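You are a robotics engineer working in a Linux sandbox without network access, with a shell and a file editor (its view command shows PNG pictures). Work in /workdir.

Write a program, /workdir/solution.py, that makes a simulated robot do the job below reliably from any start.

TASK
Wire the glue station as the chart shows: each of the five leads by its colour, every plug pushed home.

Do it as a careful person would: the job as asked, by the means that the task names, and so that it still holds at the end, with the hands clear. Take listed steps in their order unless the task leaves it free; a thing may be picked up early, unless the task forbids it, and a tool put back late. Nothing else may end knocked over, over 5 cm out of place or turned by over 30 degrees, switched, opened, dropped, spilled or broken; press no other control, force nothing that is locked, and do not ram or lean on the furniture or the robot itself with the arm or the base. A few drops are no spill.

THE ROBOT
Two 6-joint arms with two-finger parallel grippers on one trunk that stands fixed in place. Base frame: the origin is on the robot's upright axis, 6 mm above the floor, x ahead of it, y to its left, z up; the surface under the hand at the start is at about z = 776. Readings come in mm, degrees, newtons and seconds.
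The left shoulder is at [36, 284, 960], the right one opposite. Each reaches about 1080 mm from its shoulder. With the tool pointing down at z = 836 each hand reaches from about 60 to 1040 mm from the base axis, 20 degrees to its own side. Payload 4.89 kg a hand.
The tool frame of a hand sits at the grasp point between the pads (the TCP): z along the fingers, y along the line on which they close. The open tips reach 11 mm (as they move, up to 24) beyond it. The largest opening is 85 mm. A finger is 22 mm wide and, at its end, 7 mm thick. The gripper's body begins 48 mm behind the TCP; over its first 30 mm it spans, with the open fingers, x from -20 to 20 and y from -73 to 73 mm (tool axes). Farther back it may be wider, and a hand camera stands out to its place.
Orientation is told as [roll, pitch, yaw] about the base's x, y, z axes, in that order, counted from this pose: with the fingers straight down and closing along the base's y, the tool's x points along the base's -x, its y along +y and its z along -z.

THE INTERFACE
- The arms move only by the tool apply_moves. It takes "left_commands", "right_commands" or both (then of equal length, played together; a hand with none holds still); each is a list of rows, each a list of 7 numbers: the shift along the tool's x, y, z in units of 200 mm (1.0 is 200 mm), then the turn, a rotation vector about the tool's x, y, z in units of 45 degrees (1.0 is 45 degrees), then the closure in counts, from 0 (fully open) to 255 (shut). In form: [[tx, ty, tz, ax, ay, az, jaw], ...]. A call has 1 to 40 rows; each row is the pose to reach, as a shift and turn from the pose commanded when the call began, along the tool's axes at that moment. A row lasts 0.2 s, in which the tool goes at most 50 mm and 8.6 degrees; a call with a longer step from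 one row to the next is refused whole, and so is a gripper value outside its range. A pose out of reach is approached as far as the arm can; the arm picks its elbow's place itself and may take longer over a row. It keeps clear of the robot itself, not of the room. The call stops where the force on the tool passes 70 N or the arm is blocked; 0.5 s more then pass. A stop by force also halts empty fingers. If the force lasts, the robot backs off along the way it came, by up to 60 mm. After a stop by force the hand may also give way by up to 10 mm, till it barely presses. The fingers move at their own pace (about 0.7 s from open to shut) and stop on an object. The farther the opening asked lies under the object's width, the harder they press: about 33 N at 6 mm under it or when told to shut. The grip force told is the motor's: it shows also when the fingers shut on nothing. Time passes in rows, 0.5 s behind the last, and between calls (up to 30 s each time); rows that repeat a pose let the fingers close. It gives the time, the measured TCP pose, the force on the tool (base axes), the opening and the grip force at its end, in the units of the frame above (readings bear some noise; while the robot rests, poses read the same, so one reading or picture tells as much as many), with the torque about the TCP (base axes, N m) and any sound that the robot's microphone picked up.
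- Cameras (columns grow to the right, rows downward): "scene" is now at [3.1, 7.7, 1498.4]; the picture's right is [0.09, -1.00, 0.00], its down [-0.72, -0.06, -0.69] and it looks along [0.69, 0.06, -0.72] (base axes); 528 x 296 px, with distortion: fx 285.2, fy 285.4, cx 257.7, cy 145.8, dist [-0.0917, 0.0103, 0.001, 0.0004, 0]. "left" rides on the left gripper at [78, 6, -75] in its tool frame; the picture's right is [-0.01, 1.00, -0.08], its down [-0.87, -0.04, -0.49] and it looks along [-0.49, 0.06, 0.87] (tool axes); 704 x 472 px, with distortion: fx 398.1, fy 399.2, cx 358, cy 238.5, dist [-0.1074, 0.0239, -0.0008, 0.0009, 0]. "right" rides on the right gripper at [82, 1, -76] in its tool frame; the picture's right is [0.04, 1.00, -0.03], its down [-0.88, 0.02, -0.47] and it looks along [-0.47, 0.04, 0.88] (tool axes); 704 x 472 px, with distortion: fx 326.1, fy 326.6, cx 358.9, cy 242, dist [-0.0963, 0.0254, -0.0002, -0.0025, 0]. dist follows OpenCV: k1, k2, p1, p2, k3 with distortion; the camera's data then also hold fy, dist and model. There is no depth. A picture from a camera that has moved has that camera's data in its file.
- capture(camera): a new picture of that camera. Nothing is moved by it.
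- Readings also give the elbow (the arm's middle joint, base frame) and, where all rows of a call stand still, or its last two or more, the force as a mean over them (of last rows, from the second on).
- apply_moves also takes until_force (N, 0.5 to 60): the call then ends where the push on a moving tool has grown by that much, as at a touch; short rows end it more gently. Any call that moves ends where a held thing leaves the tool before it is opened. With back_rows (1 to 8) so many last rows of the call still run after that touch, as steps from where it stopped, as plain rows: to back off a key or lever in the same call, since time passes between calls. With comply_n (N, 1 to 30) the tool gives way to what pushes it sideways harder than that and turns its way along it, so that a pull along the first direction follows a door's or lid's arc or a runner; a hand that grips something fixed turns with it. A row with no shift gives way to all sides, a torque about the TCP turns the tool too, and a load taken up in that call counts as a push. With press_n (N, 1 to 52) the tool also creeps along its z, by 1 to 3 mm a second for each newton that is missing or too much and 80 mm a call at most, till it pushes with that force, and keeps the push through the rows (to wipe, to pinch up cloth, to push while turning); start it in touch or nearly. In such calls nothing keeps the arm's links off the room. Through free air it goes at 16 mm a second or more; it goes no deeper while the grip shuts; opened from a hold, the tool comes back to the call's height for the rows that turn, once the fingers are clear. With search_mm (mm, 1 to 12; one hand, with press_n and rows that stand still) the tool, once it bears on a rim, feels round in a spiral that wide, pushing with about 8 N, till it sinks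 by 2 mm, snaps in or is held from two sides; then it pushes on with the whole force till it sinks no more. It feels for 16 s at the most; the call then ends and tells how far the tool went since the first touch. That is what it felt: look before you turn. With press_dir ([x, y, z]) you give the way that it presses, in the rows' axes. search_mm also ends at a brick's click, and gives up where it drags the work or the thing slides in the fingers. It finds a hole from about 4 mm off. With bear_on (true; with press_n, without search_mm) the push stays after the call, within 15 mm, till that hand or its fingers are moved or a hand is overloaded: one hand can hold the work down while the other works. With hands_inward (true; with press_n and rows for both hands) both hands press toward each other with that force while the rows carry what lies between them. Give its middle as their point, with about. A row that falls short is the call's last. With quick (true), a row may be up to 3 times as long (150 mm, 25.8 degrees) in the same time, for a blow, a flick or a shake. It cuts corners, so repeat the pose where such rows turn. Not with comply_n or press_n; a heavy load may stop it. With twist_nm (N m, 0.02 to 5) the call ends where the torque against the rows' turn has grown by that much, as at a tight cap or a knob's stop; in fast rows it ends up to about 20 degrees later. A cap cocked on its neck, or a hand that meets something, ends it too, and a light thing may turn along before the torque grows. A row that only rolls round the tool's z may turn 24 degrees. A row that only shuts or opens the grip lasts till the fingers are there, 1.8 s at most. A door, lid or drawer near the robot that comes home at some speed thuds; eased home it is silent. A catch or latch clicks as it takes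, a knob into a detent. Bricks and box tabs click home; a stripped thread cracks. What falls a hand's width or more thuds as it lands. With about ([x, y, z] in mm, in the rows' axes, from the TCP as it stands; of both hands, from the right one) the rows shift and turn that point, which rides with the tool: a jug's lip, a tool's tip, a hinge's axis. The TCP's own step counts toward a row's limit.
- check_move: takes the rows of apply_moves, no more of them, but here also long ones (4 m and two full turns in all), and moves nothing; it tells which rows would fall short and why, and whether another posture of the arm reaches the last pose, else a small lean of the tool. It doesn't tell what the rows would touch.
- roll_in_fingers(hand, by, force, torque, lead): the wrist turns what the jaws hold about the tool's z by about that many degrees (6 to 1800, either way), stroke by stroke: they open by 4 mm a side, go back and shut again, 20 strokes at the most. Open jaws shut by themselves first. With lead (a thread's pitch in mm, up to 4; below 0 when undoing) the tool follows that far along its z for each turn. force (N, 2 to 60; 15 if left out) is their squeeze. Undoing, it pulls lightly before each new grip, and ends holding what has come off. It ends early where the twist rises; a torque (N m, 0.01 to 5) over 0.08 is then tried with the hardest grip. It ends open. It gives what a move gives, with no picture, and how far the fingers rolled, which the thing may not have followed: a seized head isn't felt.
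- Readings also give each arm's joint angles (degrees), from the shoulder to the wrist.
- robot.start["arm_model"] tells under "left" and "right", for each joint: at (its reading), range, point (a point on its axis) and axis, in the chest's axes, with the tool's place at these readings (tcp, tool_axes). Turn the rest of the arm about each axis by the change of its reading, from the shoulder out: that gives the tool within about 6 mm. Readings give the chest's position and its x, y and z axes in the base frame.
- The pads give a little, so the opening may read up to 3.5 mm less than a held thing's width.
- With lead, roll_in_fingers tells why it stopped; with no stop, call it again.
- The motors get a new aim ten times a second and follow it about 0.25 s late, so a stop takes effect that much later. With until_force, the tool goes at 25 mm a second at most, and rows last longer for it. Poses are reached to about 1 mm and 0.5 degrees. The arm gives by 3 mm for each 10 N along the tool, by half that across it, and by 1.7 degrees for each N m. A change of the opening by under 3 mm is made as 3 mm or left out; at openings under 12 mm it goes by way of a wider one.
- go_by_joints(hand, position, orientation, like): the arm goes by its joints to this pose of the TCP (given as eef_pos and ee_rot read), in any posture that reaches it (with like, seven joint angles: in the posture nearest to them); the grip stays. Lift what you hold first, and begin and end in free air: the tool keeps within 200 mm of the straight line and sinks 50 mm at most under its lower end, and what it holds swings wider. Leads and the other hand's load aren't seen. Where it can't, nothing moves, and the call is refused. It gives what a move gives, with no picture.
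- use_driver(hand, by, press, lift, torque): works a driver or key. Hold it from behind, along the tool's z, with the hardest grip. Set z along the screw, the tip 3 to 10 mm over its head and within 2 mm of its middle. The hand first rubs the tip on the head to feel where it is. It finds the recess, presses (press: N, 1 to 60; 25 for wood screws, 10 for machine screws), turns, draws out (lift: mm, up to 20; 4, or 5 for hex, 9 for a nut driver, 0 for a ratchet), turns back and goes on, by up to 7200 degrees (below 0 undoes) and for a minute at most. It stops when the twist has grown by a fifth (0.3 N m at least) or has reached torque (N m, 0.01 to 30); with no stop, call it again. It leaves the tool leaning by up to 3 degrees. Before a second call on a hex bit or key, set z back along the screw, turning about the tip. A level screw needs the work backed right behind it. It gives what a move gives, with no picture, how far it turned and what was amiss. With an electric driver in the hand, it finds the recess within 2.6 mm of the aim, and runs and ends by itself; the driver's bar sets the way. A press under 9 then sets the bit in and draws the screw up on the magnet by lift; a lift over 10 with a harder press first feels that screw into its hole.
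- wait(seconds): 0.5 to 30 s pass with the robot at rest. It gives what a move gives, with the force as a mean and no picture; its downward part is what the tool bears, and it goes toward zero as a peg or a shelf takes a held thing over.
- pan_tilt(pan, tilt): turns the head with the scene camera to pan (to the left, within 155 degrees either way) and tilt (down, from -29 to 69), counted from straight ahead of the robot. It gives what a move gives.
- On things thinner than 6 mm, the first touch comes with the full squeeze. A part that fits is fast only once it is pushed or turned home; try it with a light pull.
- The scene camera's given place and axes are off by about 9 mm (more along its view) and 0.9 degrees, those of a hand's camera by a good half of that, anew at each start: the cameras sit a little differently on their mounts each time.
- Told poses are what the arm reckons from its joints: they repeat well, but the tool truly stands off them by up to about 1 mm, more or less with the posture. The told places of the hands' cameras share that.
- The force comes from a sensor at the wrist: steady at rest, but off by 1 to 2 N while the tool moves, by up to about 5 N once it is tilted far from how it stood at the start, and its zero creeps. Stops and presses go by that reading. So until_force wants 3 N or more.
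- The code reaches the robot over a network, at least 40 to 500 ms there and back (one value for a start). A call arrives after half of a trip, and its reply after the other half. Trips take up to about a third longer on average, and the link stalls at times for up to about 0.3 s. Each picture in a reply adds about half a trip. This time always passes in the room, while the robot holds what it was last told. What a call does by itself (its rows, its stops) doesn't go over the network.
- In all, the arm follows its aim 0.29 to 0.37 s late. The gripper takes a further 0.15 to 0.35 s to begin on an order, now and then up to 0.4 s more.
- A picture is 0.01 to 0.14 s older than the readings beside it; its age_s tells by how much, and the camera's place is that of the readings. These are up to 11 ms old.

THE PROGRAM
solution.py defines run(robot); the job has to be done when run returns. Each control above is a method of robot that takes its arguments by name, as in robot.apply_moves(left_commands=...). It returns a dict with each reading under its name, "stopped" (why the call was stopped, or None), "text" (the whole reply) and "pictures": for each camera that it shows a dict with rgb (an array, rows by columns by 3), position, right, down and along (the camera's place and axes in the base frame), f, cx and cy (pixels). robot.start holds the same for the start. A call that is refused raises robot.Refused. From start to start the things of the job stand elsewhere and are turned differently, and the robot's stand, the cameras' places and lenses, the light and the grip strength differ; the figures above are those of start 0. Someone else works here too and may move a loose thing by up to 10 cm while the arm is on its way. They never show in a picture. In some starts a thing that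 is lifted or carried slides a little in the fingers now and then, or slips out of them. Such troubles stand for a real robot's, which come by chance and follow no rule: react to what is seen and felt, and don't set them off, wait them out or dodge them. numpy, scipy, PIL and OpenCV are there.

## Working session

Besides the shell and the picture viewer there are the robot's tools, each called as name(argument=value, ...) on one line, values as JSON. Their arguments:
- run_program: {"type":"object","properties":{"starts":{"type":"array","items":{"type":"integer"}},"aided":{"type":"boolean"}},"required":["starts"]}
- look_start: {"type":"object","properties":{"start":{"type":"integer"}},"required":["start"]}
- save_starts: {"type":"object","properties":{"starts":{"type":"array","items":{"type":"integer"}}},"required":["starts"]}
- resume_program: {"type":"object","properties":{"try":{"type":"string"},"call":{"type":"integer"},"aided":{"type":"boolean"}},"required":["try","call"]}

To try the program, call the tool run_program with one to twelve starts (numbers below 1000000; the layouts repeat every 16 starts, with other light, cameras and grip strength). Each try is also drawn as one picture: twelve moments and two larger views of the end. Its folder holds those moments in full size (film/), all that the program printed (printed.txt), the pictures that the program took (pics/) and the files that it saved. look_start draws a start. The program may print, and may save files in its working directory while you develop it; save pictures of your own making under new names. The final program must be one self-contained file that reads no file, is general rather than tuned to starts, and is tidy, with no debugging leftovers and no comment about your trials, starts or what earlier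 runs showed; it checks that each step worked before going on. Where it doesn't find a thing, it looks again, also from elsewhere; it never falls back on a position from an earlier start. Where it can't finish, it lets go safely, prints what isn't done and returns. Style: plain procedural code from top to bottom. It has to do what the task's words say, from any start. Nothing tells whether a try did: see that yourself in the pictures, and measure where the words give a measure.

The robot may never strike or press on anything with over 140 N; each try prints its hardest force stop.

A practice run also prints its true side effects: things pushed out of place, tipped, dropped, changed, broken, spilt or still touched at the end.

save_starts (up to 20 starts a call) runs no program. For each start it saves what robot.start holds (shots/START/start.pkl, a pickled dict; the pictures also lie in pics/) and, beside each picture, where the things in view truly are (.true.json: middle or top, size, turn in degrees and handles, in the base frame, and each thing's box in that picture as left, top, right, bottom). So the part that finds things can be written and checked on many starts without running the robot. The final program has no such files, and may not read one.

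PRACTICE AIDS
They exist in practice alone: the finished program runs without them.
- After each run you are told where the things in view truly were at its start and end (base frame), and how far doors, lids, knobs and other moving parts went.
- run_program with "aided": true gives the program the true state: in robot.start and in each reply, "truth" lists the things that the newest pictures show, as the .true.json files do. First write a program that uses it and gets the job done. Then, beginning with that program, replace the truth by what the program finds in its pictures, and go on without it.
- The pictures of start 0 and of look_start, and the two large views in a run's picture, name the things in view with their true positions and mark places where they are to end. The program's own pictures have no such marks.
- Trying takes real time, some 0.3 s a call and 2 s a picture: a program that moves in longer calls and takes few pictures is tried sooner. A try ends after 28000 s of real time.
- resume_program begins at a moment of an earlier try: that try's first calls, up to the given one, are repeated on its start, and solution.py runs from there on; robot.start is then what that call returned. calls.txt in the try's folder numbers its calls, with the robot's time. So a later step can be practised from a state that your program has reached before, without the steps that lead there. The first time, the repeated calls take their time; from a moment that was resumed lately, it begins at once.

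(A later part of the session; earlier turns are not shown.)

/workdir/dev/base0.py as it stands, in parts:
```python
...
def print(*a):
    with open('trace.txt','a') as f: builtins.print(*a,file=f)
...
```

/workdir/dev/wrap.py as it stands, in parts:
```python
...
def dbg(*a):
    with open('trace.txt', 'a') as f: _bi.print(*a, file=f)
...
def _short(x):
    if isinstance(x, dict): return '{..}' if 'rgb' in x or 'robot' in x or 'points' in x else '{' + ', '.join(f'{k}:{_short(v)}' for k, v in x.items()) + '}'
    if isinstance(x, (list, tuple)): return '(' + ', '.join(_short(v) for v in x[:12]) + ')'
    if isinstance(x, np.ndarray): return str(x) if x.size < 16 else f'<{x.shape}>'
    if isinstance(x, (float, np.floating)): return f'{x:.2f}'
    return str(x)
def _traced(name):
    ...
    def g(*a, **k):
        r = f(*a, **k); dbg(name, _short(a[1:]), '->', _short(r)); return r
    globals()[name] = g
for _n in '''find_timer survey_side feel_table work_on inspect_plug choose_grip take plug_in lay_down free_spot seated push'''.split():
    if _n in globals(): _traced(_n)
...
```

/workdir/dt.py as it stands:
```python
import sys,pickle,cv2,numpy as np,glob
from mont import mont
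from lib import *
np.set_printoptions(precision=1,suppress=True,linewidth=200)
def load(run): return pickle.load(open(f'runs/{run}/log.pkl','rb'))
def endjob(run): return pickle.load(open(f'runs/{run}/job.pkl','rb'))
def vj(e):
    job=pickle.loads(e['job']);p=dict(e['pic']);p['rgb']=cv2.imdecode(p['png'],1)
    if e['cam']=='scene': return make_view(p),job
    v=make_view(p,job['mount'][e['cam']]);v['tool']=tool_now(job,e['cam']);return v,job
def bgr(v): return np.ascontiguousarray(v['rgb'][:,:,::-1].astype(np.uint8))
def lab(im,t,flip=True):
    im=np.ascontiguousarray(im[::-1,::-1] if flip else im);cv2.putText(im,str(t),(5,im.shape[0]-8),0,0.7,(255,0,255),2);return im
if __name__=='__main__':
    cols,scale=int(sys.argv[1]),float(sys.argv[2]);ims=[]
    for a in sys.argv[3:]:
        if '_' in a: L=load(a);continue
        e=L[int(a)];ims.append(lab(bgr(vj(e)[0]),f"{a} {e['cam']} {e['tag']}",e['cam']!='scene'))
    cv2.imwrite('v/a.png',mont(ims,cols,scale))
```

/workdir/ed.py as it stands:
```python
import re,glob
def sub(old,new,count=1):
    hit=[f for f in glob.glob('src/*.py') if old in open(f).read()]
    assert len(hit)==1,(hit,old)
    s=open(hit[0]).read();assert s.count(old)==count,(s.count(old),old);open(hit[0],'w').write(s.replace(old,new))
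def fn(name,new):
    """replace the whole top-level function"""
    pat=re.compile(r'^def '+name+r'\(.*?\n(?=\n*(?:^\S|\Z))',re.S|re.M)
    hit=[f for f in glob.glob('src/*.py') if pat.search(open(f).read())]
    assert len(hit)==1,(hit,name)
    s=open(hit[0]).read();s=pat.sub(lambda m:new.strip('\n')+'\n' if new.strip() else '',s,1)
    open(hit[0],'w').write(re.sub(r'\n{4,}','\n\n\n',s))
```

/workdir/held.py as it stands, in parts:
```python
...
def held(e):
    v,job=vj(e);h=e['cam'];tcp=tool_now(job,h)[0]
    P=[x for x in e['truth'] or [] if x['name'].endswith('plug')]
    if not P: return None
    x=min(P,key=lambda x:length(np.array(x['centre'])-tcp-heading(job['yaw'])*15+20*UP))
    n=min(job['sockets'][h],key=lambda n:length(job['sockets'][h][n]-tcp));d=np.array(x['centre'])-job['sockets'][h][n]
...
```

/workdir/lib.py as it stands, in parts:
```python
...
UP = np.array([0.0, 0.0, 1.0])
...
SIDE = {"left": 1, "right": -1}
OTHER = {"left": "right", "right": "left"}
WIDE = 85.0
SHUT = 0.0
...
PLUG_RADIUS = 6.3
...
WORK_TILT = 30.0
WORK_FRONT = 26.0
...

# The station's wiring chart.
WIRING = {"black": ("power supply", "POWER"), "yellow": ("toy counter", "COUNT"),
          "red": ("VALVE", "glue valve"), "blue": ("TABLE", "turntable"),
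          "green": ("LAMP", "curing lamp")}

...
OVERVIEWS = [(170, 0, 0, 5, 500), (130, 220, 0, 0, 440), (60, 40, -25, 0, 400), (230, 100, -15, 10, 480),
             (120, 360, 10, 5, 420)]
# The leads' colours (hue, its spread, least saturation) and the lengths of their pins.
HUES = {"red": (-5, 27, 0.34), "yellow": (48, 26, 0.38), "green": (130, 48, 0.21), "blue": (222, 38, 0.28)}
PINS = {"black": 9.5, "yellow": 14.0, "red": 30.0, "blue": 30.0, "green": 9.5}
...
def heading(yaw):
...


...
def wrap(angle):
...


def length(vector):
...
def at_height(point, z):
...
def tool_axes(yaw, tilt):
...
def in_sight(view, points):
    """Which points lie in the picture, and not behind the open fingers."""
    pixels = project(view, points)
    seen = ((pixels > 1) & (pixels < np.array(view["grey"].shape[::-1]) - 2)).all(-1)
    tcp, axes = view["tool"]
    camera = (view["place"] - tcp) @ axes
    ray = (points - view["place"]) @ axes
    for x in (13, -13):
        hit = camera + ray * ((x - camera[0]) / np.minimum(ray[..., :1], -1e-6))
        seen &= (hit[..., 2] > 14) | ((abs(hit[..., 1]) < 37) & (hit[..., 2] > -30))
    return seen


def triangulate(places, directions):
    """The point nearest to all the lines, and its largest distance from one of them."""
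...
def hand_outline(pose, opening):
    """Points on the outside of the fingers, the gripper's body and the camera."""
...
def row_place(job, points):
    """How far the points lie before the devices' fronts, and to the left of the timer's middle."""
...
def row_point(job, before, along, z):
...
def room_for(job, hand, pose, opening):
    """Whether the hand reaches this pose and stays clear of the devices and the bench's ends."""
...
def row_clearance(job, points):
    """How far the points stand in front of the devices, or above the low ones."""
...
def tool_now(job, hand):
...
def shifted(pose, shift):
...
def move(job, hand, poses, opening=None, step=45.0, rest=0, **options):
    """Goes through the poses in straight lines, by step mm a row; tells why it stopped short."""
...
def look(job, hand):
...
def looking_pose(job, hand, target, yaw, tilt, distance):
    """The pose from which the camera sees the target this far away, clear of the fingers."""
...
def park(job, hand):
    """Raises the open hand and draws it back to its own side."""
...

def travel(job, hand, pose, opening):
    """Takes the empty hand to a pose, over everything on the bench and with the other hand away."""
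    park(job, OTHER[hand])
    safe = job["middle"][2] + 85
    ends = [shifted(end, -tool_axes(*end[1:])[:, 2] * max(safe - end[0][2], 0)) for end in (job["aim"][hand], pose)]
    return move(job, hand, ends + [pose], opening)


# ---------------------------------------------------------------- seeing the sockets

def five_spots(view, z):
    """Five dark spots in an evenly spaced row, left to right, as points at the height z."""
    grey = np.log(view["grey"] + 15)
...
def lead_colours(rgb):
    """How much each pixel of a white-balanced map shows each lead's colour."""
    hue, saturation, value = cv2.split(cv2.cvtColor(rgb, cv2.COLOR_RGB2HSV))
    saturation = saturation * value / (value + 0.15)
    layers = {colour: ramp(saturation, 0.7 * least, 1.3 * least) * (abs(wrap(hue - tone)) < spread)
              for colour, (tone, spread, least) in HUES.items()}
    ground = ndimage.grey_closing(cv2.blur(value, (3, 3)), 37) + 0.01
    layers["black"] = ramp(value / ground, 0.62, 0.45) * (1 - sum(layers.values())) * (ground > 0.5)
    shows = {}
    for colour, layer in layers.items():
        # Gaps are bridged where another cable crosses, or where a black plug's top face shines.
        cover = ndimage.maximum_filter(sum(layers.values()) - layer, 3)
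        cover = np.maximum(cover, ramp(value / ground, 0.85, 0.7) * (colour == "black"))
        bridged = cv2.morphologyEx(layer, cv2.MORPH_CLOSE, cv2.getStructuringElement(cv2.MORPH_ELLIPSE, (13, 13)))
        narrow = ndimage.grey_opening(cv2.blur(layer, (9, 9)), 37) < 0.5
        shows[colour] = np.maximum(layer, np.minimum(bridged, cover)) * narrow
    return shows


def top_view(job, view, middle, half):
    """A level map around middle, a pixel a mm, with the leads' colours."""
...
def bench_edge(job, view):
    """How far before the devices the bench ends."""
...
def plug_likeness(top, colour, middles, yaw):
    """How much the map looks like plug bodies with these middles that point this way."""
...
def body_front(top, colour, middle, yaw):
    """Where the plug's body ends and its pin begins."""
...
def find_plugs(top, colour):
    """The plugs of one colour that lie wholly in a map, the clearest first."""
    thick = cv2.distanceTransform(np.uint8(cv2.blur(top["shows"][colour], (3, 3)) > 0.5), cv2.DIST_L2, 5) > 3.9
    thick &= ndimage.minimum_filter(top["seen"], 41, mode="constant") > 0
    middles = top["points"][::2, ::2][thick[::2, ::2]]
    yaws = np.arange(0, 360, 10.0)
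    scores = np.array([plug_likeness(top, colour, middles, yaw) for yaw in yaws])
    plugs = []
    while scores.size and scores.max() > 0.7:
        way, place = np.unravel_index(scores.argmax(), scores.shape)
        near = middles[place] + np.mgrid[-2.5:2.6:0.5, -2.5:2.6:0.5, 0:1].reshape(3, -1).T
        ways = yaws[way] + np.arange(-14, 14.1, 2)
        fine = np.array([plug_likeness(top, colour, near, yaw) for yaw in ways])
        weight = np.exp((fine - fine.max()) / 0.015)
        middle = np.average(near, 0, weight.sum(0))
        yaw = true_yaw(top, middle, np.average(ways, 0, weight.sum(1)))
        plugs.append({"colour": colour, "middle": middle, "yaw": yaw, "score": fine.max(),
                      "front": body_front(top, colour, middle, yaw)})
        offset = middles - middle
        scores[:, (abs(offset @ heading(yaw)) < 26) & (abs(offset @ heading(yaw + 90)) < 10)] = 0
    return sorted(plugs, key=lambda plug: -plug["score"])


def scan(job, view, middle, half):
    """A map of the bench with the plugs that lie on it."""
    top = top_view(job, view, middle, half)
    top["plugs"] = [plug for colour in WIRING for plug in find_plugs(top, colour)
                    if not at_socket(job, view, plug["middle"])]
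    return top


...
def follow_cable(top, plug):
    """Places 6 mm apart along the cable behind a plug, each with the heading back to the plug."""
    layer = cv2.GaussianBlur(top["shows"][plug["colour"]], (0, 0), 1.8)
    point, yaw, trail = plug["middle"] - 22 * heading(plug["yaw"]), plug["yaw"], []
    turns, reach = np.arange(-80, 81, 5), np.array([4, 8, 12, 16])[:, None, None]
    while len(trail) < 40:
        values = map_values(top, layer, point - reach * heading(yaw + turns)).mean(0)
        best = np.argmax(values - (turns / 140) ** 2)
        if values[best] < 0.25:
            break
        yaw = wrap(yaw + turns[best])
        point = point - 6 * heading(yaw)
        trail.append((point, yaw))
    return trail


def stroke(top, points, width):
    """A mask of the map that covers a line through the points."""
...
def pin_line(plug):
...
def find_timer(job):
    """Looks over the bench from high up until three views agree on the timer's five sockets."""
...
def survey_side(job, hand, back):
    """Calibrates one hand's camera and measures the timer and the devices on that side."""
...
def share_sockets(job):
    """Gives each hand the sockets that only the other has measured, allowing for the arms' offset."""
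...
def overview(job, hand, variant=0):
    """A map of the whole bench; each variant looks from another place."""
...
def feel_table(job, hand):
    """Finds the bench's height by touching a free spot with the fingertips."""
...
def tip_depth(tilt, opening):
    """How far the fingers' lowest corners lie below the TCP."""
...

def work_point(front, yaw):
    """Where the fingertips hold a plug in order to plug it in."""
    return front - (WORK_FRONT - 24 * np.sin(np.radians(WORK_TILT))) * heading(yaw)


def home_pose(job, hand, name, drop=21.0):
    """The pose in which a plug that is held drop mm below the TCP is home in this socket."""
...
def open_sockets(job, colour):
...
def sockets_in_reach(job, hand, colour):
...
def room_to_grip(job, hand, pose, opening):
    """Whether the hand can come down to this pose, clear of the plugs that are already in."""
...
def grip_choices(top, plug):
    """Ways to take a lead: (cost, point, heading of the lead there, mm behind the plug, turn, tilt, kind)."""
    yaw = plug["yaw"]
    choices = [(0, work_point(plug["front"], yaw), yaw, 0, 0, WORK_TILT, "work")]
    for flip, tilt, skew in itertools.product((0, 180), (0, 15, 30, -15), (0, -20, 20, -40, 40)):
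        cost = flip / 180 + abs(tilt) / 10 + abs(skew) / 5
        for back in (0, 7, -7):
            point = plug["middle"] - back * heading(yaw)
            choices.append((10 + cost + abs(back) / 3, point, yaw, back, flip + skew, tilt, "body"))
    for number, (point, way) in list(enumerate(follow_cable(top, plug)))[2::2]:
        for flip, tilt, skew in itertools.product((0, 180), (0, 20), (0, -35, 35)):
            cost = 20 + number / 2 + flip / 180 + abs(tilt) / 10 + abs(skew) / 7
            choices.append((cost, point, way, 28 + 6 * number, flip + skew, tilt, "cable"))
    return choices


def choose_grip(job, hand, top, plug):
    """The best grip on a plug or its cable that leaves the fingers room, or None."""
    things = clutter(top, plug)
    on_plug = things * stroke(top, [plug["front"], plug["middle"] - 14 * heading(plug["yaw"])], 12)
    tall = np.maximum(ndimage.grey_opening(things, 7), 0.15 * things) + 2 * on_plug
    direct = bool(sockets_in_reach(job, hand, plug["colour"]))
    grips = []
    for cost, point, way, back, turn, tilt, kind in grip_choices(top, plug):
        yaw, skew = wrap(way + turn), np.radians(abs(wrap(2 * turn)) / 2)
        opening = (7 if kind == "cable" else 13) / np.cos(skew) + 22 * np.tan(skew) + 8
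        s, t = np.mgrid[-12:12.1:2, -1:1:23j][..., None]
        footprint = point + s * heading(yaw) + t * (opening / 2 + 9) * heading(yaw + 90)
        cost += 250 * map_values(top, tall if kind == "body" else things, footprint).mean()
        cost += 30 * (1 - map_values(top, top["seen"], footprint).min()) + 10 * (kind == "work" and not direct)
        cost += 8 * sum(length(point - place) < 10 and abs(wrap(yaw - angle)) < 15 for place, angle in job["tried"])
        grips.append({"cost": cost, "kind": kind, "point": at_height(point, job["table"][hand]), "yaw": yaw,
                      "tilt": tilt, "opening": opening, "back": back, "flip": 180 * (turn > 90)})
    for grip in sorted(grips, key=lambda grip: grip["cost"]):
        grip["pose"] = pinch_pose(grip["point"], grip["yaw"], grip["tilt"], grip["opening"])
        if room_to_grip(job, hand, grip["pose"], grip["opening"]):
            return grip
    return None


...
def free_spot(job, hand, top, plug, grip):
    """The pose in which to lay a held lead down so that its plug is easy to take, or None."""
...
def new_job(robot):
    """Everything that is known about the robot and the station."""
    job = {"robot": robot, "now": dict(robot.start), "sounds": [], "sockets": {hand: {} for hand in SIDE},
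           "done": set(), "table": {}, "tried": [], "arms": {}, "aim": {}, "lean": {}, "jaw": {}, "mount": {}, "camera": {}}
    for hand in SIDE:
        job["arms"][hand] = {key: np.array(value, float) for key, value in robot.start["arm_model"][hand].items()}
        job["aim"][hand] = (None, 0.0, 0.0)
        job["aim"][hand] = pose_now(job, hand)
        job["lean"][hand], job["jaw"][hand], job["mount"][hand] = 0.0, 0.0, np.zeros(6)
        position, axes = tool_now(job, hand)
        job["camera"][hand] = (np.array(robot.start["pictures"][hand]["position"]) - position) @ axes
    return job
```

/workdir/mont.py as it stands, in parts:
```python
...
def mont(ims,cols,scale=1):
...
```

View /workdir/v/a.png

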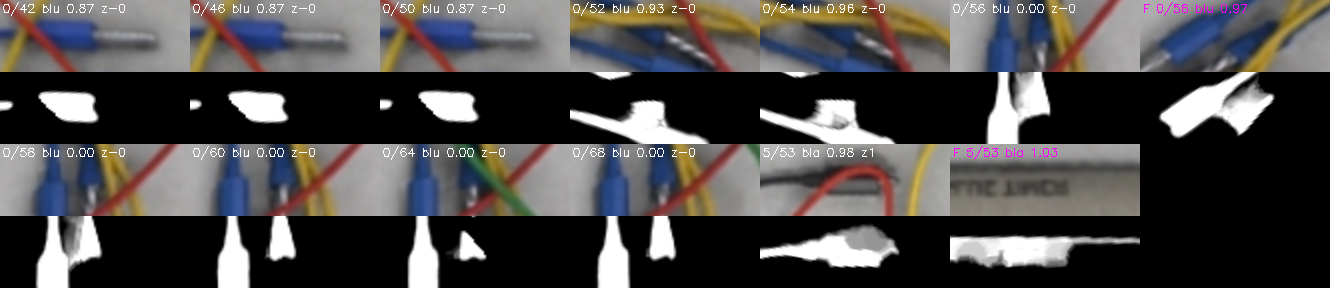

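```bash
cd /workdir && python - <<'E'
from ed import *
sub('''        cover = ndimage.maximum_filter(sum(layers.values()) - layer, 3)
''','''        cover = ndimage.maximum_filter(sum(layers[other] for other in HUES if other != colour), 3)
''')
fn('scan','''
def on_device(job, view, point):
    """Whether what the view shows at this point of the bench is a device's front, or a plug in it."""
    sight, ahead = (point - view["place"]) / length(point - view["place"]), heading(job["yaw"])
    before, _ = row_place(job, point)
    face = point + sight * before / max(sight @ ahead, 0.05)
    sockets = job["sockets"]["left"]
    return (before < 3 and any(length((face - socket)[:2]) < 40 for socket in sockets.values())
            or any(length(np.cross(sockets[name] - 15 * ahead - point, sight)) < 10 for name in job["done"]))


def scan(job, view, middle, half):
    """A map of the bench with the plugs that lie on it."""
    top = top_view(job, view, middle, half)
    top["plugs"] = [plug for colour in WIRING for plug in find_plugs(top, colour)
                    if not on_device(job, view, plug["middle"])]
    return top


def same_plug(plugs, plug, within):
    """The one of the plugs that best matches this one, or None."""
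    near = [other for other in plugs if other["colour"] == plug["colour"] and other["score"] > plug["score"] - 0.4
            and length(other["middle"] - plug["middle"]) < within]
    return max(near, key=lambda other: other["score"] - length(other["middle"] - plug["middle"]) / 30, default=None)
''')
fn('at_socket','')
sub('''"front": body_front(top, colour, middle, yaw)})''','''"front": body_front(top, colour, middle, yaw), "pitch": 0.0, "raised": 0.0})''')
sub('''WIRING = {"black": ("power supply", "POWER"), "yellow": ("toy counter", "COUNT"),
          "red": ("VALVE", "glue valve"), "blue": ("TABLE", "turntable"),
          "green": ("LAMP", "curing lamp")}''','''WIRING = {"yellow": ("toy counter", "COUNT"), "blue": ("TABLE", "turntable"), "green": ("LAMP", "curing lamp"),
          "red": ("VALVE", "glue valve"), "black": ("power supply", "POWER")}''')
sub("# The station's wiring chart.","# The station's wiring chart: each lead's left and right socket.")
fn('travel','''
def travel(job, hand, pose, opening):
    """Takes the empty hand to a pose, over everything on the bench and with the other hand away."""
    park(job, OTHER[hand])
    safe = job["middle"][2] + 85
    ends = [shifted(end, -tool_axes(*end[1:])[:, 2] * max(safe - end[0][2], 0)) for end in (job["aim"][hand], pose)]
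    way = [hand_outline((point[:3], *point[3:]), opening) for point in np.linspace(*map(np.hstack, ends), 12)]
    lack = -row_clearance(job, np.array(way[1:-1])).min()
    if lack > 0:
        ends[1:1] = [shifted(end, -(lack + 10) * heading(job["yaw"])) for end in ends]
    return move(job, hand, ends + [pose], opening, rest=1)
''')
sub('''    yaw = plug["yaw"]
    choices = [(0, work_point(plug["front"], yaw), yaw, 0, 0, WORK_TILT, "work")]
''','''    yaw = plug["yaw"]
    choices = [(0, work_point(plug), yaw, 0, 0, WORK_TILT - plug["pitch"], "work")] * (plug["raised"] < 14)
''')
fn('work_point','''
def hold_drop(plug, height, radius):
    """How far a plug that is taken with the TCP at this height will lie below the TCP once it is level."""
    sine, cosine = np.sin(np.radians(plug["pitch"])), np.cos(np.radians(plug["pitch"]))
    return (height - plug["raised"] - WORK_FRONT * sine) / cosine - radius


def work_point(plug):
    """Where the fingertips take a plug in order to plug it in."""
    tilt, pitch = WORK_TILT - plug["pitch"], np.radians(plug["pitch"])
    drop = hold_drop(plug, tip_depth(tilt, 13) + 1, PLUG_RADIUS)
    behind = WORK_FRONT * np.cos(pitch) - drop * np.sin(pitch) - 24 * np.sin(np.radians(tilt))
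    return plug["front"] - behind * heading(plug["yaw"])
''')
sub('''        grips.append({"cost": cost, "kind": kind, "point": at_height(point, job["table"][hand]), "yaw": yaw,
                      "tilt": tilt, "opening": opening, "back": back, "flip": 180 * (turn > 90)})
''','''        # Closing turns the lead into line with the fingers, which must not jam its ends against a device.
        flip = 180 * (turn > 90)
        ends = point + np.outer([back - 26, back + 18 + PINS[plug["colour"]]], heading(yaw + flip))
        if not skew or back > 60 or row_place(job, ends)[0].min() > 3:
            grips.append({"cost": cost, "kind": kind, "point": at_height(point, job["table"][hand]), "yaw": yaw,
                          "tilt": tilt, "opening": opening, "back": back, "flip": flip,
                          "draw": (PINS[plug["colour"]] + 22) * (crossed and kind != "cable")})
''')
sub('''    direct = bool(''','''    crossed = (things * stroke(top, pin_line(plug), 30)).sum() > 40
    direct = bool(''')
sub('''        cost += 8 * sum(length(point - place) < 10 and abs(wrap(yaw - angle)) < 15 for place, angle in job["tried"])
''','''        cost += 8 * sum(length((point - place)[:2]) < 10 and abs(yaw - angle) < 15 for place, angle in job["tried"])
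''')
sub('''"done": set(), "table": {}, "tried": [], "arms": {}, "aim": {},''','''"done": set(), "tried": [], "doubts": [], "setbacks": [], "hand": "right",
           "table": {}, "arms": {}, "aim": {},''')
E
cat > src/i_work.py <<'E'
# ---------------------------------------------------------------- handling the leads

def opening_now(job, hand):
    return job["now"][hand + "_opening"]


def force_now(job, hand):
    return np.array(job["now"][hand + "_contact_force"], float)


def nudge(job, hand, shift, **options):
    return move(job, hand, [shifted(job["aim"][hand], shift)], **options)


def set_fingers(job, hand, opening):
    return nudge(job, hand, 0 * UP, opening=opening, rest=2)


def heard(job, sound, since):
    return any(sound in noise for noise in job["sounds"][since:])


def inspect_plug(job, hand, plug, grip):
    """Looks at a plug from close by; gives the map and the plug in it, which may be None."""
    target = at_height((plug["middle"] + grip["point"]) / 2, job["table"][hand] + PLUG_RADIUS)
    poses = (looking_pose(job, hand, target, grip["yaw"] + share * (job["yaw"] - grip["yaw"]), tilt, distance)
             for distance in (235 + grip["back"] / 2, 360) for tilt in (3, 15, 28) for share in (0, 0.3, 0.6, 1))
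    pose = next((pose for pose in poses if room_for(job, hand, pose, WIDE)), None)
    if pose is not None:
        travel(job, hand, pose, WIDE)
    top = scan(job, look(job, hand), target, (170, 170))
    return top, same_plug(top["plugs"], plug, 30)


def measure_lie(job, hand, top, plug):
    """Looks at a plug from both sides to see how far it dips its pin and how high it lies."""
    above, eyes, sights = job["aim"][hand], [top["eye"]], [plug]
    for side in (-90, 90):
        poses = (shifted(above, far * heading(plug["yaw"] + side)) for far in (110, 75, 40))
        for pose in itertools.islice((pose for pose in poses if room_for(job, hand, pose, WIDE)), 1):
            move(job, hand, [pose], rest=1)
            view = look(job, hand)
            seen = same_plug(find_plugs(top_view(job, view, plug["middle"], (70, 70)), plug["colour"]), plug, 20)
            if seen and abs(wrap(seen["yaw"] - plug["yaw"])) < 25:
                eyes.append(view["place"])
                sights.append(seen)
    if length(np.ptp(eyes, 0)) < 70:
        return
    lines = np.array([seen["middle"] for seen in sights]) - eyes
    axis = np.linalg.svd(np.cross(lines, heading([seen["yaw"] for seen in sights])))[2][-1]
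    axis *= np.sign(axis @ heading(plug["yaw"]))
    pitch = float(np.clip(np.degrees(np.arcsin(-axis[2])), -20, 30))
    lift = triangulate(np.array(eyes), lines)[0][2] - plug["middle"][2] - 14 * abs(axis[2])
    plug["pitch"] = pitch * (abs(pitch) > 2.5)
    plug["raised"] = float(lift * (lift > 3.5) + 28 * max(np.sin(np.radians(-plug["pitch"])), 0))
    plug["front"] = plug["front"] + lines[0] * plug["raised"] / lines[0, 2]


def let_go(job, hand):
    """Opens the fingers a little, draws them back along their own line and sheds any cable."""
    set_fingers(job, hand, max(opening_now(job, hand), 12) + 9)
    nudge(job, hand, -65 * tool_now(job, hand)[1][:, 2], step=18)
    if row_clearance(job, hand_outline(job["aim"][hand], WIDE)).min() > 3:
        set_fingers(job, hand, WIDE)


def take(job, hand, grip):
    """Grips a lead on the bench; gives the TCP's height above the bench, or None if nothing is held."""
    pose = grip["pose"]
    job["tried"].append((grip["point"], grip["yaw"]))
    if travel(job, hand, shifted(pose, 17 * UP), grip["opening"]):
        return None
    if move(job, hand, [shifted(pose, (4.8 if grip["kind"] == "body" else -5) * UP)], step=2.5, until_force=4):
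        # The fingers grow longer as they close, so they need a little room above what they touched.
        early = job["aim"][hand][0][2] - pose[0][2]
        room = 0.7 + tip_depth(grip["tilt"], 12) - tip_depth(grip["tilt"], grip["opening"])
        nudge(job, hand, room * UP)
        height = tip_depth(grip["tilt"], 12) + 0.7 + early * (early > 2)
    else:
        height = job["aim"][hand][0][2] - job["table"][hand]
    set_fingers(job, hand, SHUT)
    if opening_now(job, hand) < (0.6 if grip["kind"] == "cable" else 4):
        let_go(job, hand)
        return None
    # A pin under another cable is drawn out from under it before it is lifted.
    drawn = shifted(job["aim"][hand], 2 * UP - grip["draw"] * heading(grip["yaw"] + grip["flip"]))
    if grip["draw"] and room_to_grip(job, hand, drawn, 13):
        move(job, hand, [drawn], step=10)
    return height


def carry(job, hand, pose):
    """Carries a held lead low over the others to a pose; tells whether it is still held as before."""
    width, ends = opening_now(job, hand), []
    for position, yaw, tilt in (job["aim"][hand], pose):
        over = at_height(position, job["middle"][2] + 55)
        away = over - max(100 - row_place(job, over)[0], 0) * heading(job["yaw"])
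        ends.append([(over, yaw, tilt), (away, yaw, tilt)])
    stopped = move(job, hand, ends[0] + ends[1][::-1] + [pose], step=25, rest=1)
    return not stopped and opening_now(job, hand) > 0.7 * width


def lay_down(job, hand, pose):
    """Lays the held lead down at this pose and lets go."""
    if opening_now(job, hand) > 0.5 and carry(job, hand, shifted(pose, 18 * UP)):
        move(job, hand, [shifted(pose, 1.5 * UP)], step=3, until_force=4)
    let_go(job, hand)


# ---------------------------------------------------------------- plugging in

def short_of(job, hand, pose):
    return (pose[0] - tool_now(job, hand)[0]) @ heading(job["yaw"])


def push(job, hand, goal, limit, zero):
    """Pushes towards a pose with up to limit newtons over zero; tells whether the plug snapped home.

    A side load jams the pin, so each step also gives way to the sideways force.
    """
    ahead, since = heading(job["yaw"]), len(job["sounds"])
    for _ in range(40):
        force = force_now(job, hand) - zero
        load, snapped = -force @ ahead, heard(job, "snap", since)
        if load > (min(limit, 12) if snapped else limit) or short_of(job, hand, goal) < 0:
            break
        step = np.clip((limit + 2 - load) / 3, 0.7, 2.5)
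        if nudge(job, hand, step * ahead + np.clip((force + load * ahead) / 7, -1.2, 1.2), rest=1):
            break
    nudge(job, hand, min((force_now(job, hand) - zero) @ ahead, 0) / 3.2 * ahead)
    return heard(job, "snap", since)


def push_shoulder(job, hand, name, short):
    """Pushes a plug that is short of home from behind, with a finger on either side of its cable."""
    ahead, level = heading(job["yaw"]), home_pose(job, hand, name, 15.2)
    for behind in short + np.array([31, 39, 47]):
        set_fingers(job, hand, 22)
        move(job, hand, [shifted(level, -behind * ahead)], step=8)
        set_fingers(job, hand, 8)
        if opening_now(job, hand) < 10.5:
            break
    zero, since = force_now(job, hand), len(job["sounds"])
    move(job, hand, [shifted(level, -14 * ahead)], step=2, until_force=5)
    return push(job, hand, shifted(level, -14 * ahead), 58, zero) or heard(job, "snap", since)


def plug_in(job, hand, colour, name, drop):
    """Pushes the held plug into a socket and lets go; False if it missed the hole and is still held."""
    ahead, aside = heading(job["yaw"]), heading(job["yaw"] + 90)
    home = home_pose(job, hand, name, drop)
    clear = -(1.15 * PINS[colour] + 5) * ahead
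    if not carry(job, hand, shifted(home, clear - 5 * ahead)):
        return False
    for up, left in ((0.7, 0), (3.5, 0), (-2.2, 0), (6, 0), (0.7, 2.7), (0.7, -2.7)):
        aim = shifted(home, up * UP + left * aside)
        move(job, hand, [shifted(aim, clear)], rest=1)
        look(job, hand)  # DEV
        zero, since = force_now(job, hand), len(job["sounds"])
        move(job, hand, [aim], step=2, until_force=5)
        snapped = push(job, hand, shifted(aim, 4 * ahead), 23, zero) or heard(job, "snap", since)
        # A pin that has found the hole resists a light pull.
        if snapped or nudge(job, hand, -6 * ahead, step=0.8, until_force=5):
            job["snapped"][name] = snapped or push_shoulder(job, hand, name, max(short_of(job, hand, home), 0))
            let_go(job, hand)
            look(job, hand)  # DEV
            return True
        move(job, hand, [shifted(aim, clear)], step=8)
        if opening_now(job, hand) < 10:
            break
    return False


def plug_gap(job, hand, view, name, colour):
    """How far the plug in a socket stands out, in mm: infinite if there is none, None if it is out of view."""
    socket, ahead = job["sockets"][hand][name], heading(job["yaw"])
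    sight = socket - view["place"]
    if length(sight[:2]) > -0.8 * sight[2] or not in_sight(view, socket - np.outer([-5, 20, 50], ahead)).all():
        return None
    gaps = np.arange(-3.0, 28)
    scores = plug_likeness(top_view(job, view, socket - 40 * ahead, (110, 90)), colour,
                           socket - np.outer(gaps + 15, ahead), job["yaw"])
    dbg("GAP", name, gaps[scores.argmax()], round(scores.max(), 2))  # DEV
    return gaps[scores > scores.max() - 0.03].mean() if scores.max() > 0.6 else np.inf


def check_sockets(job):
    """Looks at the plugs that were put in; strikes off those that are gone and gives the others' gaps."""
    colours = {name: colour for colour in WIRING for name in WIRING[colour] if name in job["done"]}
    gaps = dict.fromkeys(colours, np.inf)
    for aside, (name, colour) in itertools.product((0, 60), sorted(
            colours.items(), key=lambda item: job["sockets"]["left"][item[0]][1])):
        hand = "left" if job["sockets"]["left"][name][1] > 0 else "right"
        target = job["sockets"][hand][name] + (50 - aside) * heading(job["yaw"] + 90)
        poses = (looking_pose(job, hand, target, job["yaw"], tilt, 270) for tilt in (-8, 0, 8, 14))
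        pose = next((pose for pose in poses if room_for(job, hand, pose, WIDE)), None)
        if gaps[name] < np.inf or pose is None:
            continue
        travel(job, hand, pose, WIDE)
        view = look(job, hand)
        for other in (other for other in colours if gaps[other] == np.inf):
            gap = plug_gap(job, hand, view, other, colours[other])
            gaps[other] = np.inf if gap is None else gap
    job["done"] = {name for name in gaps if gaps[name] < np.inf}
    return {name: gaps[name] for name in job["done"]}


E
cat > src/z_run.py <<'E'
def survey(job):
    """Measures the sockets and the bench; tells whether that worked."""
    if not find_timer(job):
        return False
    for hand in SIDE:
        if not any(survey_side(job, hand, back) for back in (0, 30, 60)) or not feel_table(job, hand):
            return False
    share_sockets(job)
    return True


def loose_plugs(job, top, least):
    """The plugs in the map that still have to go in, in the order in which to take them.

    Plugs close to the devices come first, before other leads hang over them. Then it goes lead by lead.
    """
    def belief(plug):
        return plug["score"] - 0.15 * sum(length(plug["middle"] - place) < 15 for place in job["doubts"])

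    def turn(plug):
        colour = plug["colour"]
        return (list(WIRING).index(colour) + 5 * len(open_sockets(job, colour)) + 30 * max(1.1 - belief(plug), 0)
                - 12 * (row_place(job, plug["middle"])[0] < 85) + row_place(job, plug["middle"])[0] / 1000
                + 3 * max(job["setbacks"].count(colour) - 3, 0))

    plugs = []
    for colour in WIRING:
        own = [plug for plug in top["plugs"] if plug["colour"] == colour and belief(plug) > least]
        plugs += sorted(own, key=belief, reverse=True)[:len(open_sockets(job, colour))]
    return sorted(plugs, key=turn)


def socket_for(job, hand, plug, plugs):
    """The socket in this hand's reach that keeps the lead's two ends from crossing, or None."""
    names = sockets_in_reach(job, hand, plug["colour"])
    for other in plugs:
        if other is not plug and other["colour"] == plug["colour"]:
            leftward = heading(plug["yaw"] + 90) + heading(other["yaw"] + 90)
            names = names[::-1] if (other["middle"] - plug["middle"]) @ leftward > 0 else names
    return next(iter(names), None)


def work_on(job, hand, top, plug, grip, name):
    """Puts a plug into the named socket, or else lays it where that is easier; tells whether it is in."""
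    near, close = inspect_plug(job, hand, plug, grip)
    grip = close and choose_grip(job, hand, near, close)
    if grip and grip["kind"] == "work" and name:
        measure_lie(job, hand, near, close)
        grip = choose_grip(job, hand, near, close)
    height = grip and take(job, hand, grip)
    if not height or (grip["kind"] != "cable" and opening_now(job, hand) < 10.5):
        job["doubts"].append(plug["middle"])
    if not height:
        return False
    square = height < tip_depth(grip["tilt"], 12) + 6 and 10.5 < opening_now(job, hand) < 15
    if grip["kind"] == "work" and name and square:
        if plug_in(job, hand, plug["colour"], name, hold_drop(close, height, opening_now(job, hand) / 2)):
            job["done"].add(name)
            return True
    lay_down(job, hand, free_spot(job, hand, top, plug, grip) or grip["pose"])
    return False


def next_step(job, misses):
    """Looks over the bench and works on the next plug; tells whether there was one to work on."""
    if misses:
        job["hand"] = OTHER[job["hand"]]
    top = overview(job, job["hand"], misses // 2)
    plugs = loose_plugs(job, top, 0.95 if misses < 4 else 0.7)
    for plug in plugs:
        grips = [(hand, choose_grip(job, hand, top, plug)) for hand in SIDE]
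        grips = [(grip["cost"] + SIDE[hand] * (plug["yaw"] / 90 - plug["middle"][1] / 200), hand, grip)
                 for hand, grip in grips if grip]
        if grips:
            _, hand, grip = min(grips)
            job["hand"] = hand
            if not work_on(job, hand, top, plug, grip, socket_for(job, hand, plug, plugs)):
                job["setbacks"].append(plug["colour"])
            return True
    return False


def wire(job):
    """Works until every plug is in and has been seen there, or nothing more can be done."""
    misses, since = 0, len(job["sounds"])
    for _ in range(32):
        misses = 0 if next_step(job, misses) else misses + 1
        if len(job["done"]) == 2 * len(WIRING) or heard(job, "pop", since):
            since = len(job["sounds"])
            check_sockets(job)
        if len(job["done"]) == 2 * len(WIRING) or misses > 2 * len(OVERVIEWS):
            return


def run(robot):
    job = new_job(robot)
    if survey(job):
        wire(job)
    for hand in SIDE:
        park(job, hand)
    for colour in WIRING:
        for name in WIRING[colour]:
            if name not in job["done"]:
                print(f"Not done: the {colour} lead is not plugged into {name}.")
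            elif not job["snapped"][name]:
                print(f"Not done: the {colour} plug in {name} did not snap home.")
E
python - <<'E'
from ed import *
sub('''"done": set(), "tried"''','''"done": set(), "snapped": {}, "tried"''')
s=open('dev/wrap.py').read()
s=s.replace("r = f(*a, **k); dbg(name, _short(a[1:]), '->', _short(r)); return r","r = f(*a, **k); dbg(name, _short([x for x in a[1:] if name=='measure_lie' or not isinstance(x,dict)]), '->', _short(r)); return r").replace("free_spot seated push","push push_shoulder measure_lie check_sockets").replace("for k, v in x.items()) + '}'","for k, v in x.items() if k not in ('pose','front')) + '}'")
open('dev/wrap.py','w').write(s)
E
cat > build.sh <<'E'
#!/bin/bash
# build.sh final | dev | dev main.py     (lines ending in "# DEV" are dropped in final)
cd /workdir
cat src/[a-y]_*.py > lib.py
if [ "$1" = final ]; then cat lib.py src/z_run.py | grep -v '# DEV$' > solution.py
else cat lib.py ${2:-src/z_run.py} dev/wrap.py > solution.py; fi
cat src/z_run.py >> lib.py; echo 'def dbg(*a): print(*a)' >> lib.py
python -c "import solution" && wc -l solution.py
E
bash build.sh dev; python t_plan.py | grep -o "^[0-9]* \|[a-z]*:NONE\|NOSPOT" | tr '\n' ' '
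python - <<'E'
from dt import *
ims=[]
for s,c in ((2,'yellow'),(11,'yellow'),(14,'red'),(15,'red'),(5,'red'),(4,'yellow')):
  for i in (16,31):
    L=load(f'008_start{s}');e=L[i];v,job=vj(e);job['edge']=bench_edge(job,v)
    z=np.median([x['centre'][2] for x in L[16]['truth'] if x['name'].endswith('plug')])
    job.update(done=set(),tried=[],table={h:z-6.3 for h in SIDE})
    top=scan(job,v,row_point(job,60,-190 if c=='yellow' else 190,z),(110,230))
    im=np.clip(top['rgb'][:,:,::-1]*170,0,255).astype(np.uint8).copy()
    for p in [p for p in top['plugs'] if p['colour']==c][:2]:
        for q,_ in follow_cable(top,p): cv2.circle(im,tuple(np.int32((q-top['points'][0,0])[:2])),1,(255,0,0),-1)
    ims.append(im.transpose(1,0,2)[::-1,::-1].copy())
cv2.imwrite('v/a.png',mont(ims,4,0.85))
E
```

```text
1270 solution.py
1  2  yellow:NONE 3  4  5  6  8  9  10  11  yellow:NONE 14  15  
```

View /workdir/v/a.png

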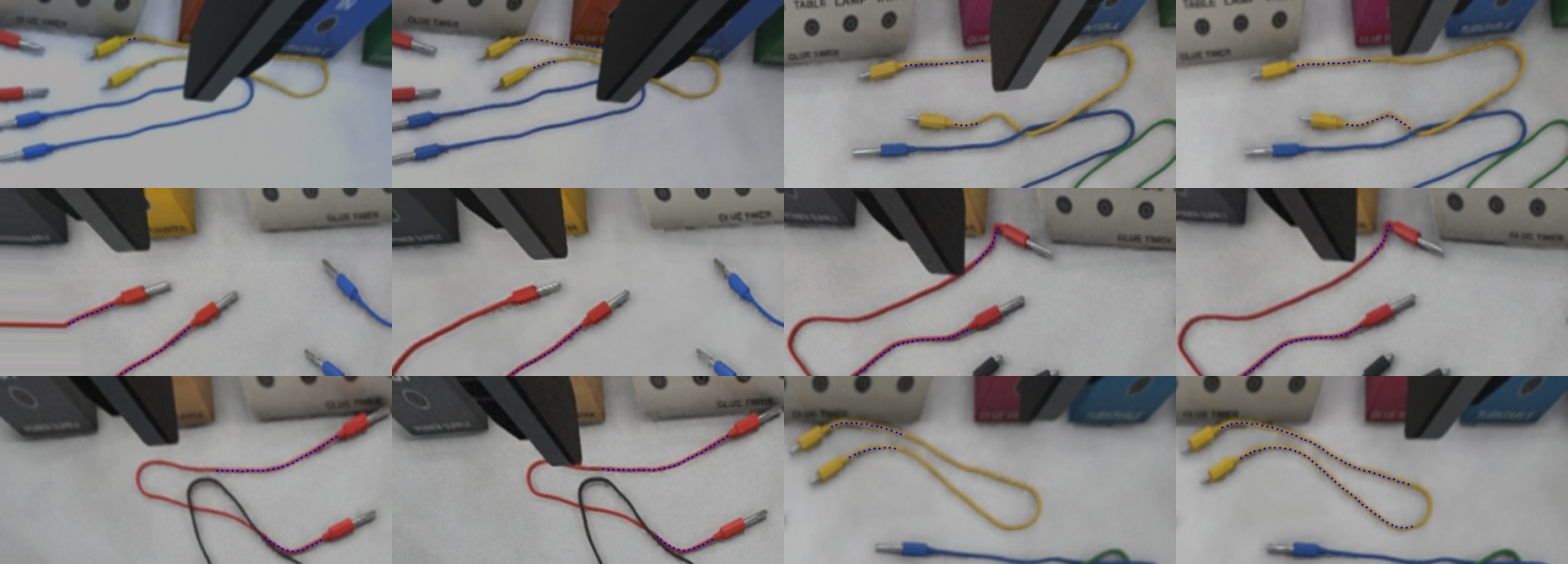

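```bash
cd /workdir && python - <<'E'
from ed import *
sub('''        seen &= (hit[..., 2] > 14) | ((abs(hit[..., 1]) < 37) & (hit[..., 2] > -30))
''','''        y, z = abs(hit[..., 1]), hit[..., 2]
        seen &= (z > 14) | ((z > -30) & ((y < 37) | (y > 66 - z / 3)))
''')
sub('"yellow": (48, 26, 0.38)','"yellow": (48, 26, 0.33)')
sub('while len(trail) < 40:','while len(trail) < 60:')
sub('if values[best] < 0.25:','if values[best] < 0.17:')
sub('''        opening = (7 if kind == "cable" else 13) / np.cos(skew) + 22 * np.tan(skew) + 8
''','''        opening = (9 if kind == "cable" else 13) / np.cos(skew) + 22 * np.tan(skew) + 8
''')
sub('''    near, close = inspect_plug(job, hand, plug, grip)
''','''    near, close = inspect_plug(job, hand, plug, grip) if grip["back"] < 130 else (top, plug)
''')
E
bash build.sh dev; python t_plan.py | grep -o "^[0-9]* \|[a-z]*:NONE\|NOSPOT\|cable[0-9]*" | tr '\n' ' '
cat > summ.py <<'E'
import sys,re,glob
# one line per work step; flags unusual events
for r in [x for a in sys.argv[1:] for x in sorted(glob.glob(f'runs/{a}' + ('' if '_' in a else '_*')))]:
    out=[];cur=[];pic='';t='';g='';n=0
    for l in open(f'{r}/trace.txt'):
        m=re.search(r'#(\d+) t=(\S+)',l)
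        if m: t=m[2];c=m[1]
        m=re.search(r' op ([\d.]+)(.*)',l)
        if m:
            op=m[1];rest=m[2]
            if 'HEARD' in rest and 'HEARD snap ' not in rest: cur.append(f'!{rest.split("HEARD")[1].split("stopped")[0].strip()}#{c}')
            if 'stopped' in rest and 'changed by as much' not in rest: cur.append(f'!{l.split()[2]}:{rest.split("):")[-1][1:48].replace("the force on the tool passed its limit at","F").replace("the held thing left the tool; the commanded","left")[:14]}#{c}')
        m=re.search(r'pic (\d+) \w+ overview',l)
        if m: pic=m[1]
        if l.startswith('choose_grip'): m=re.search(r'kind:(\w+).*back:(\S+),.*draw:(\d+)',l);g=(m[1][0]+(m[2] if m[1]=='cable' else '')+('d' if m[3]!='0' else '')) if m else 'none'
        if l.startswith('measure_lie'):
            m=re.search(r'pitch:(\S+), raised:([\d.]+)',l)
            if abs(float(m[1]))+float(m[2])>0: cur.append(f'p{float(m[1]):.0f}/{float(m[2]):.0f}')
        if l.startswith('take'): cur.append(g+('-MISS' if 'None' in l else '' if 11.5<float(op)<13.7 else f'({op})'))
        if l.startswith('push ('): n+=1
        if l.startswith('push_shoulder'): n-=1;cur.append('sh' if 'True' in l else 'SH-FAIL')
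        if l.startswith('plug_in'): cur.append((f'x{n} ' if n!=1 else '')+l.split(',')[2].strip()[:5]+('' if 'True' in l else '-FAIL'));n=0
        if l.startswith('PLUG'): col=l.split()[1][:3]
        if l.startswith('work_on'): out.append(f"{pic}{l[9]}.{col} "+' '.join(cur or ['UNSEEN']));cur=[]
        if l.startswith('check_sockets'): out.append('CHECK '+' '.join(f'{float(x):.0f}' for x in re.findall(r':(-?[\d.]+)',l)))
        if 'Error' in l: out.append(l.strip())
    print(r[5:],t,' | '.join(out+cur))
E
python - <<'E'
from ed import *
sub('''            job["hand"] = hand
''','''            job["hand"] = hand
            dbg("PLUG", plug["colour"], plug["middle"], round(plug["yaw"]), round(plug["score"], 2))  # DEV
''')
E
bash build.sh dev
```

```text
1271 solution.py
1  cable52 cable52 cable76 cable52 cable40 2  yellow:NONE cable76 3  cable52 4  5  cable88 6  8  9  10  cable76 11  yellow:NONE 14  15  cable64 1272 solution.py
```

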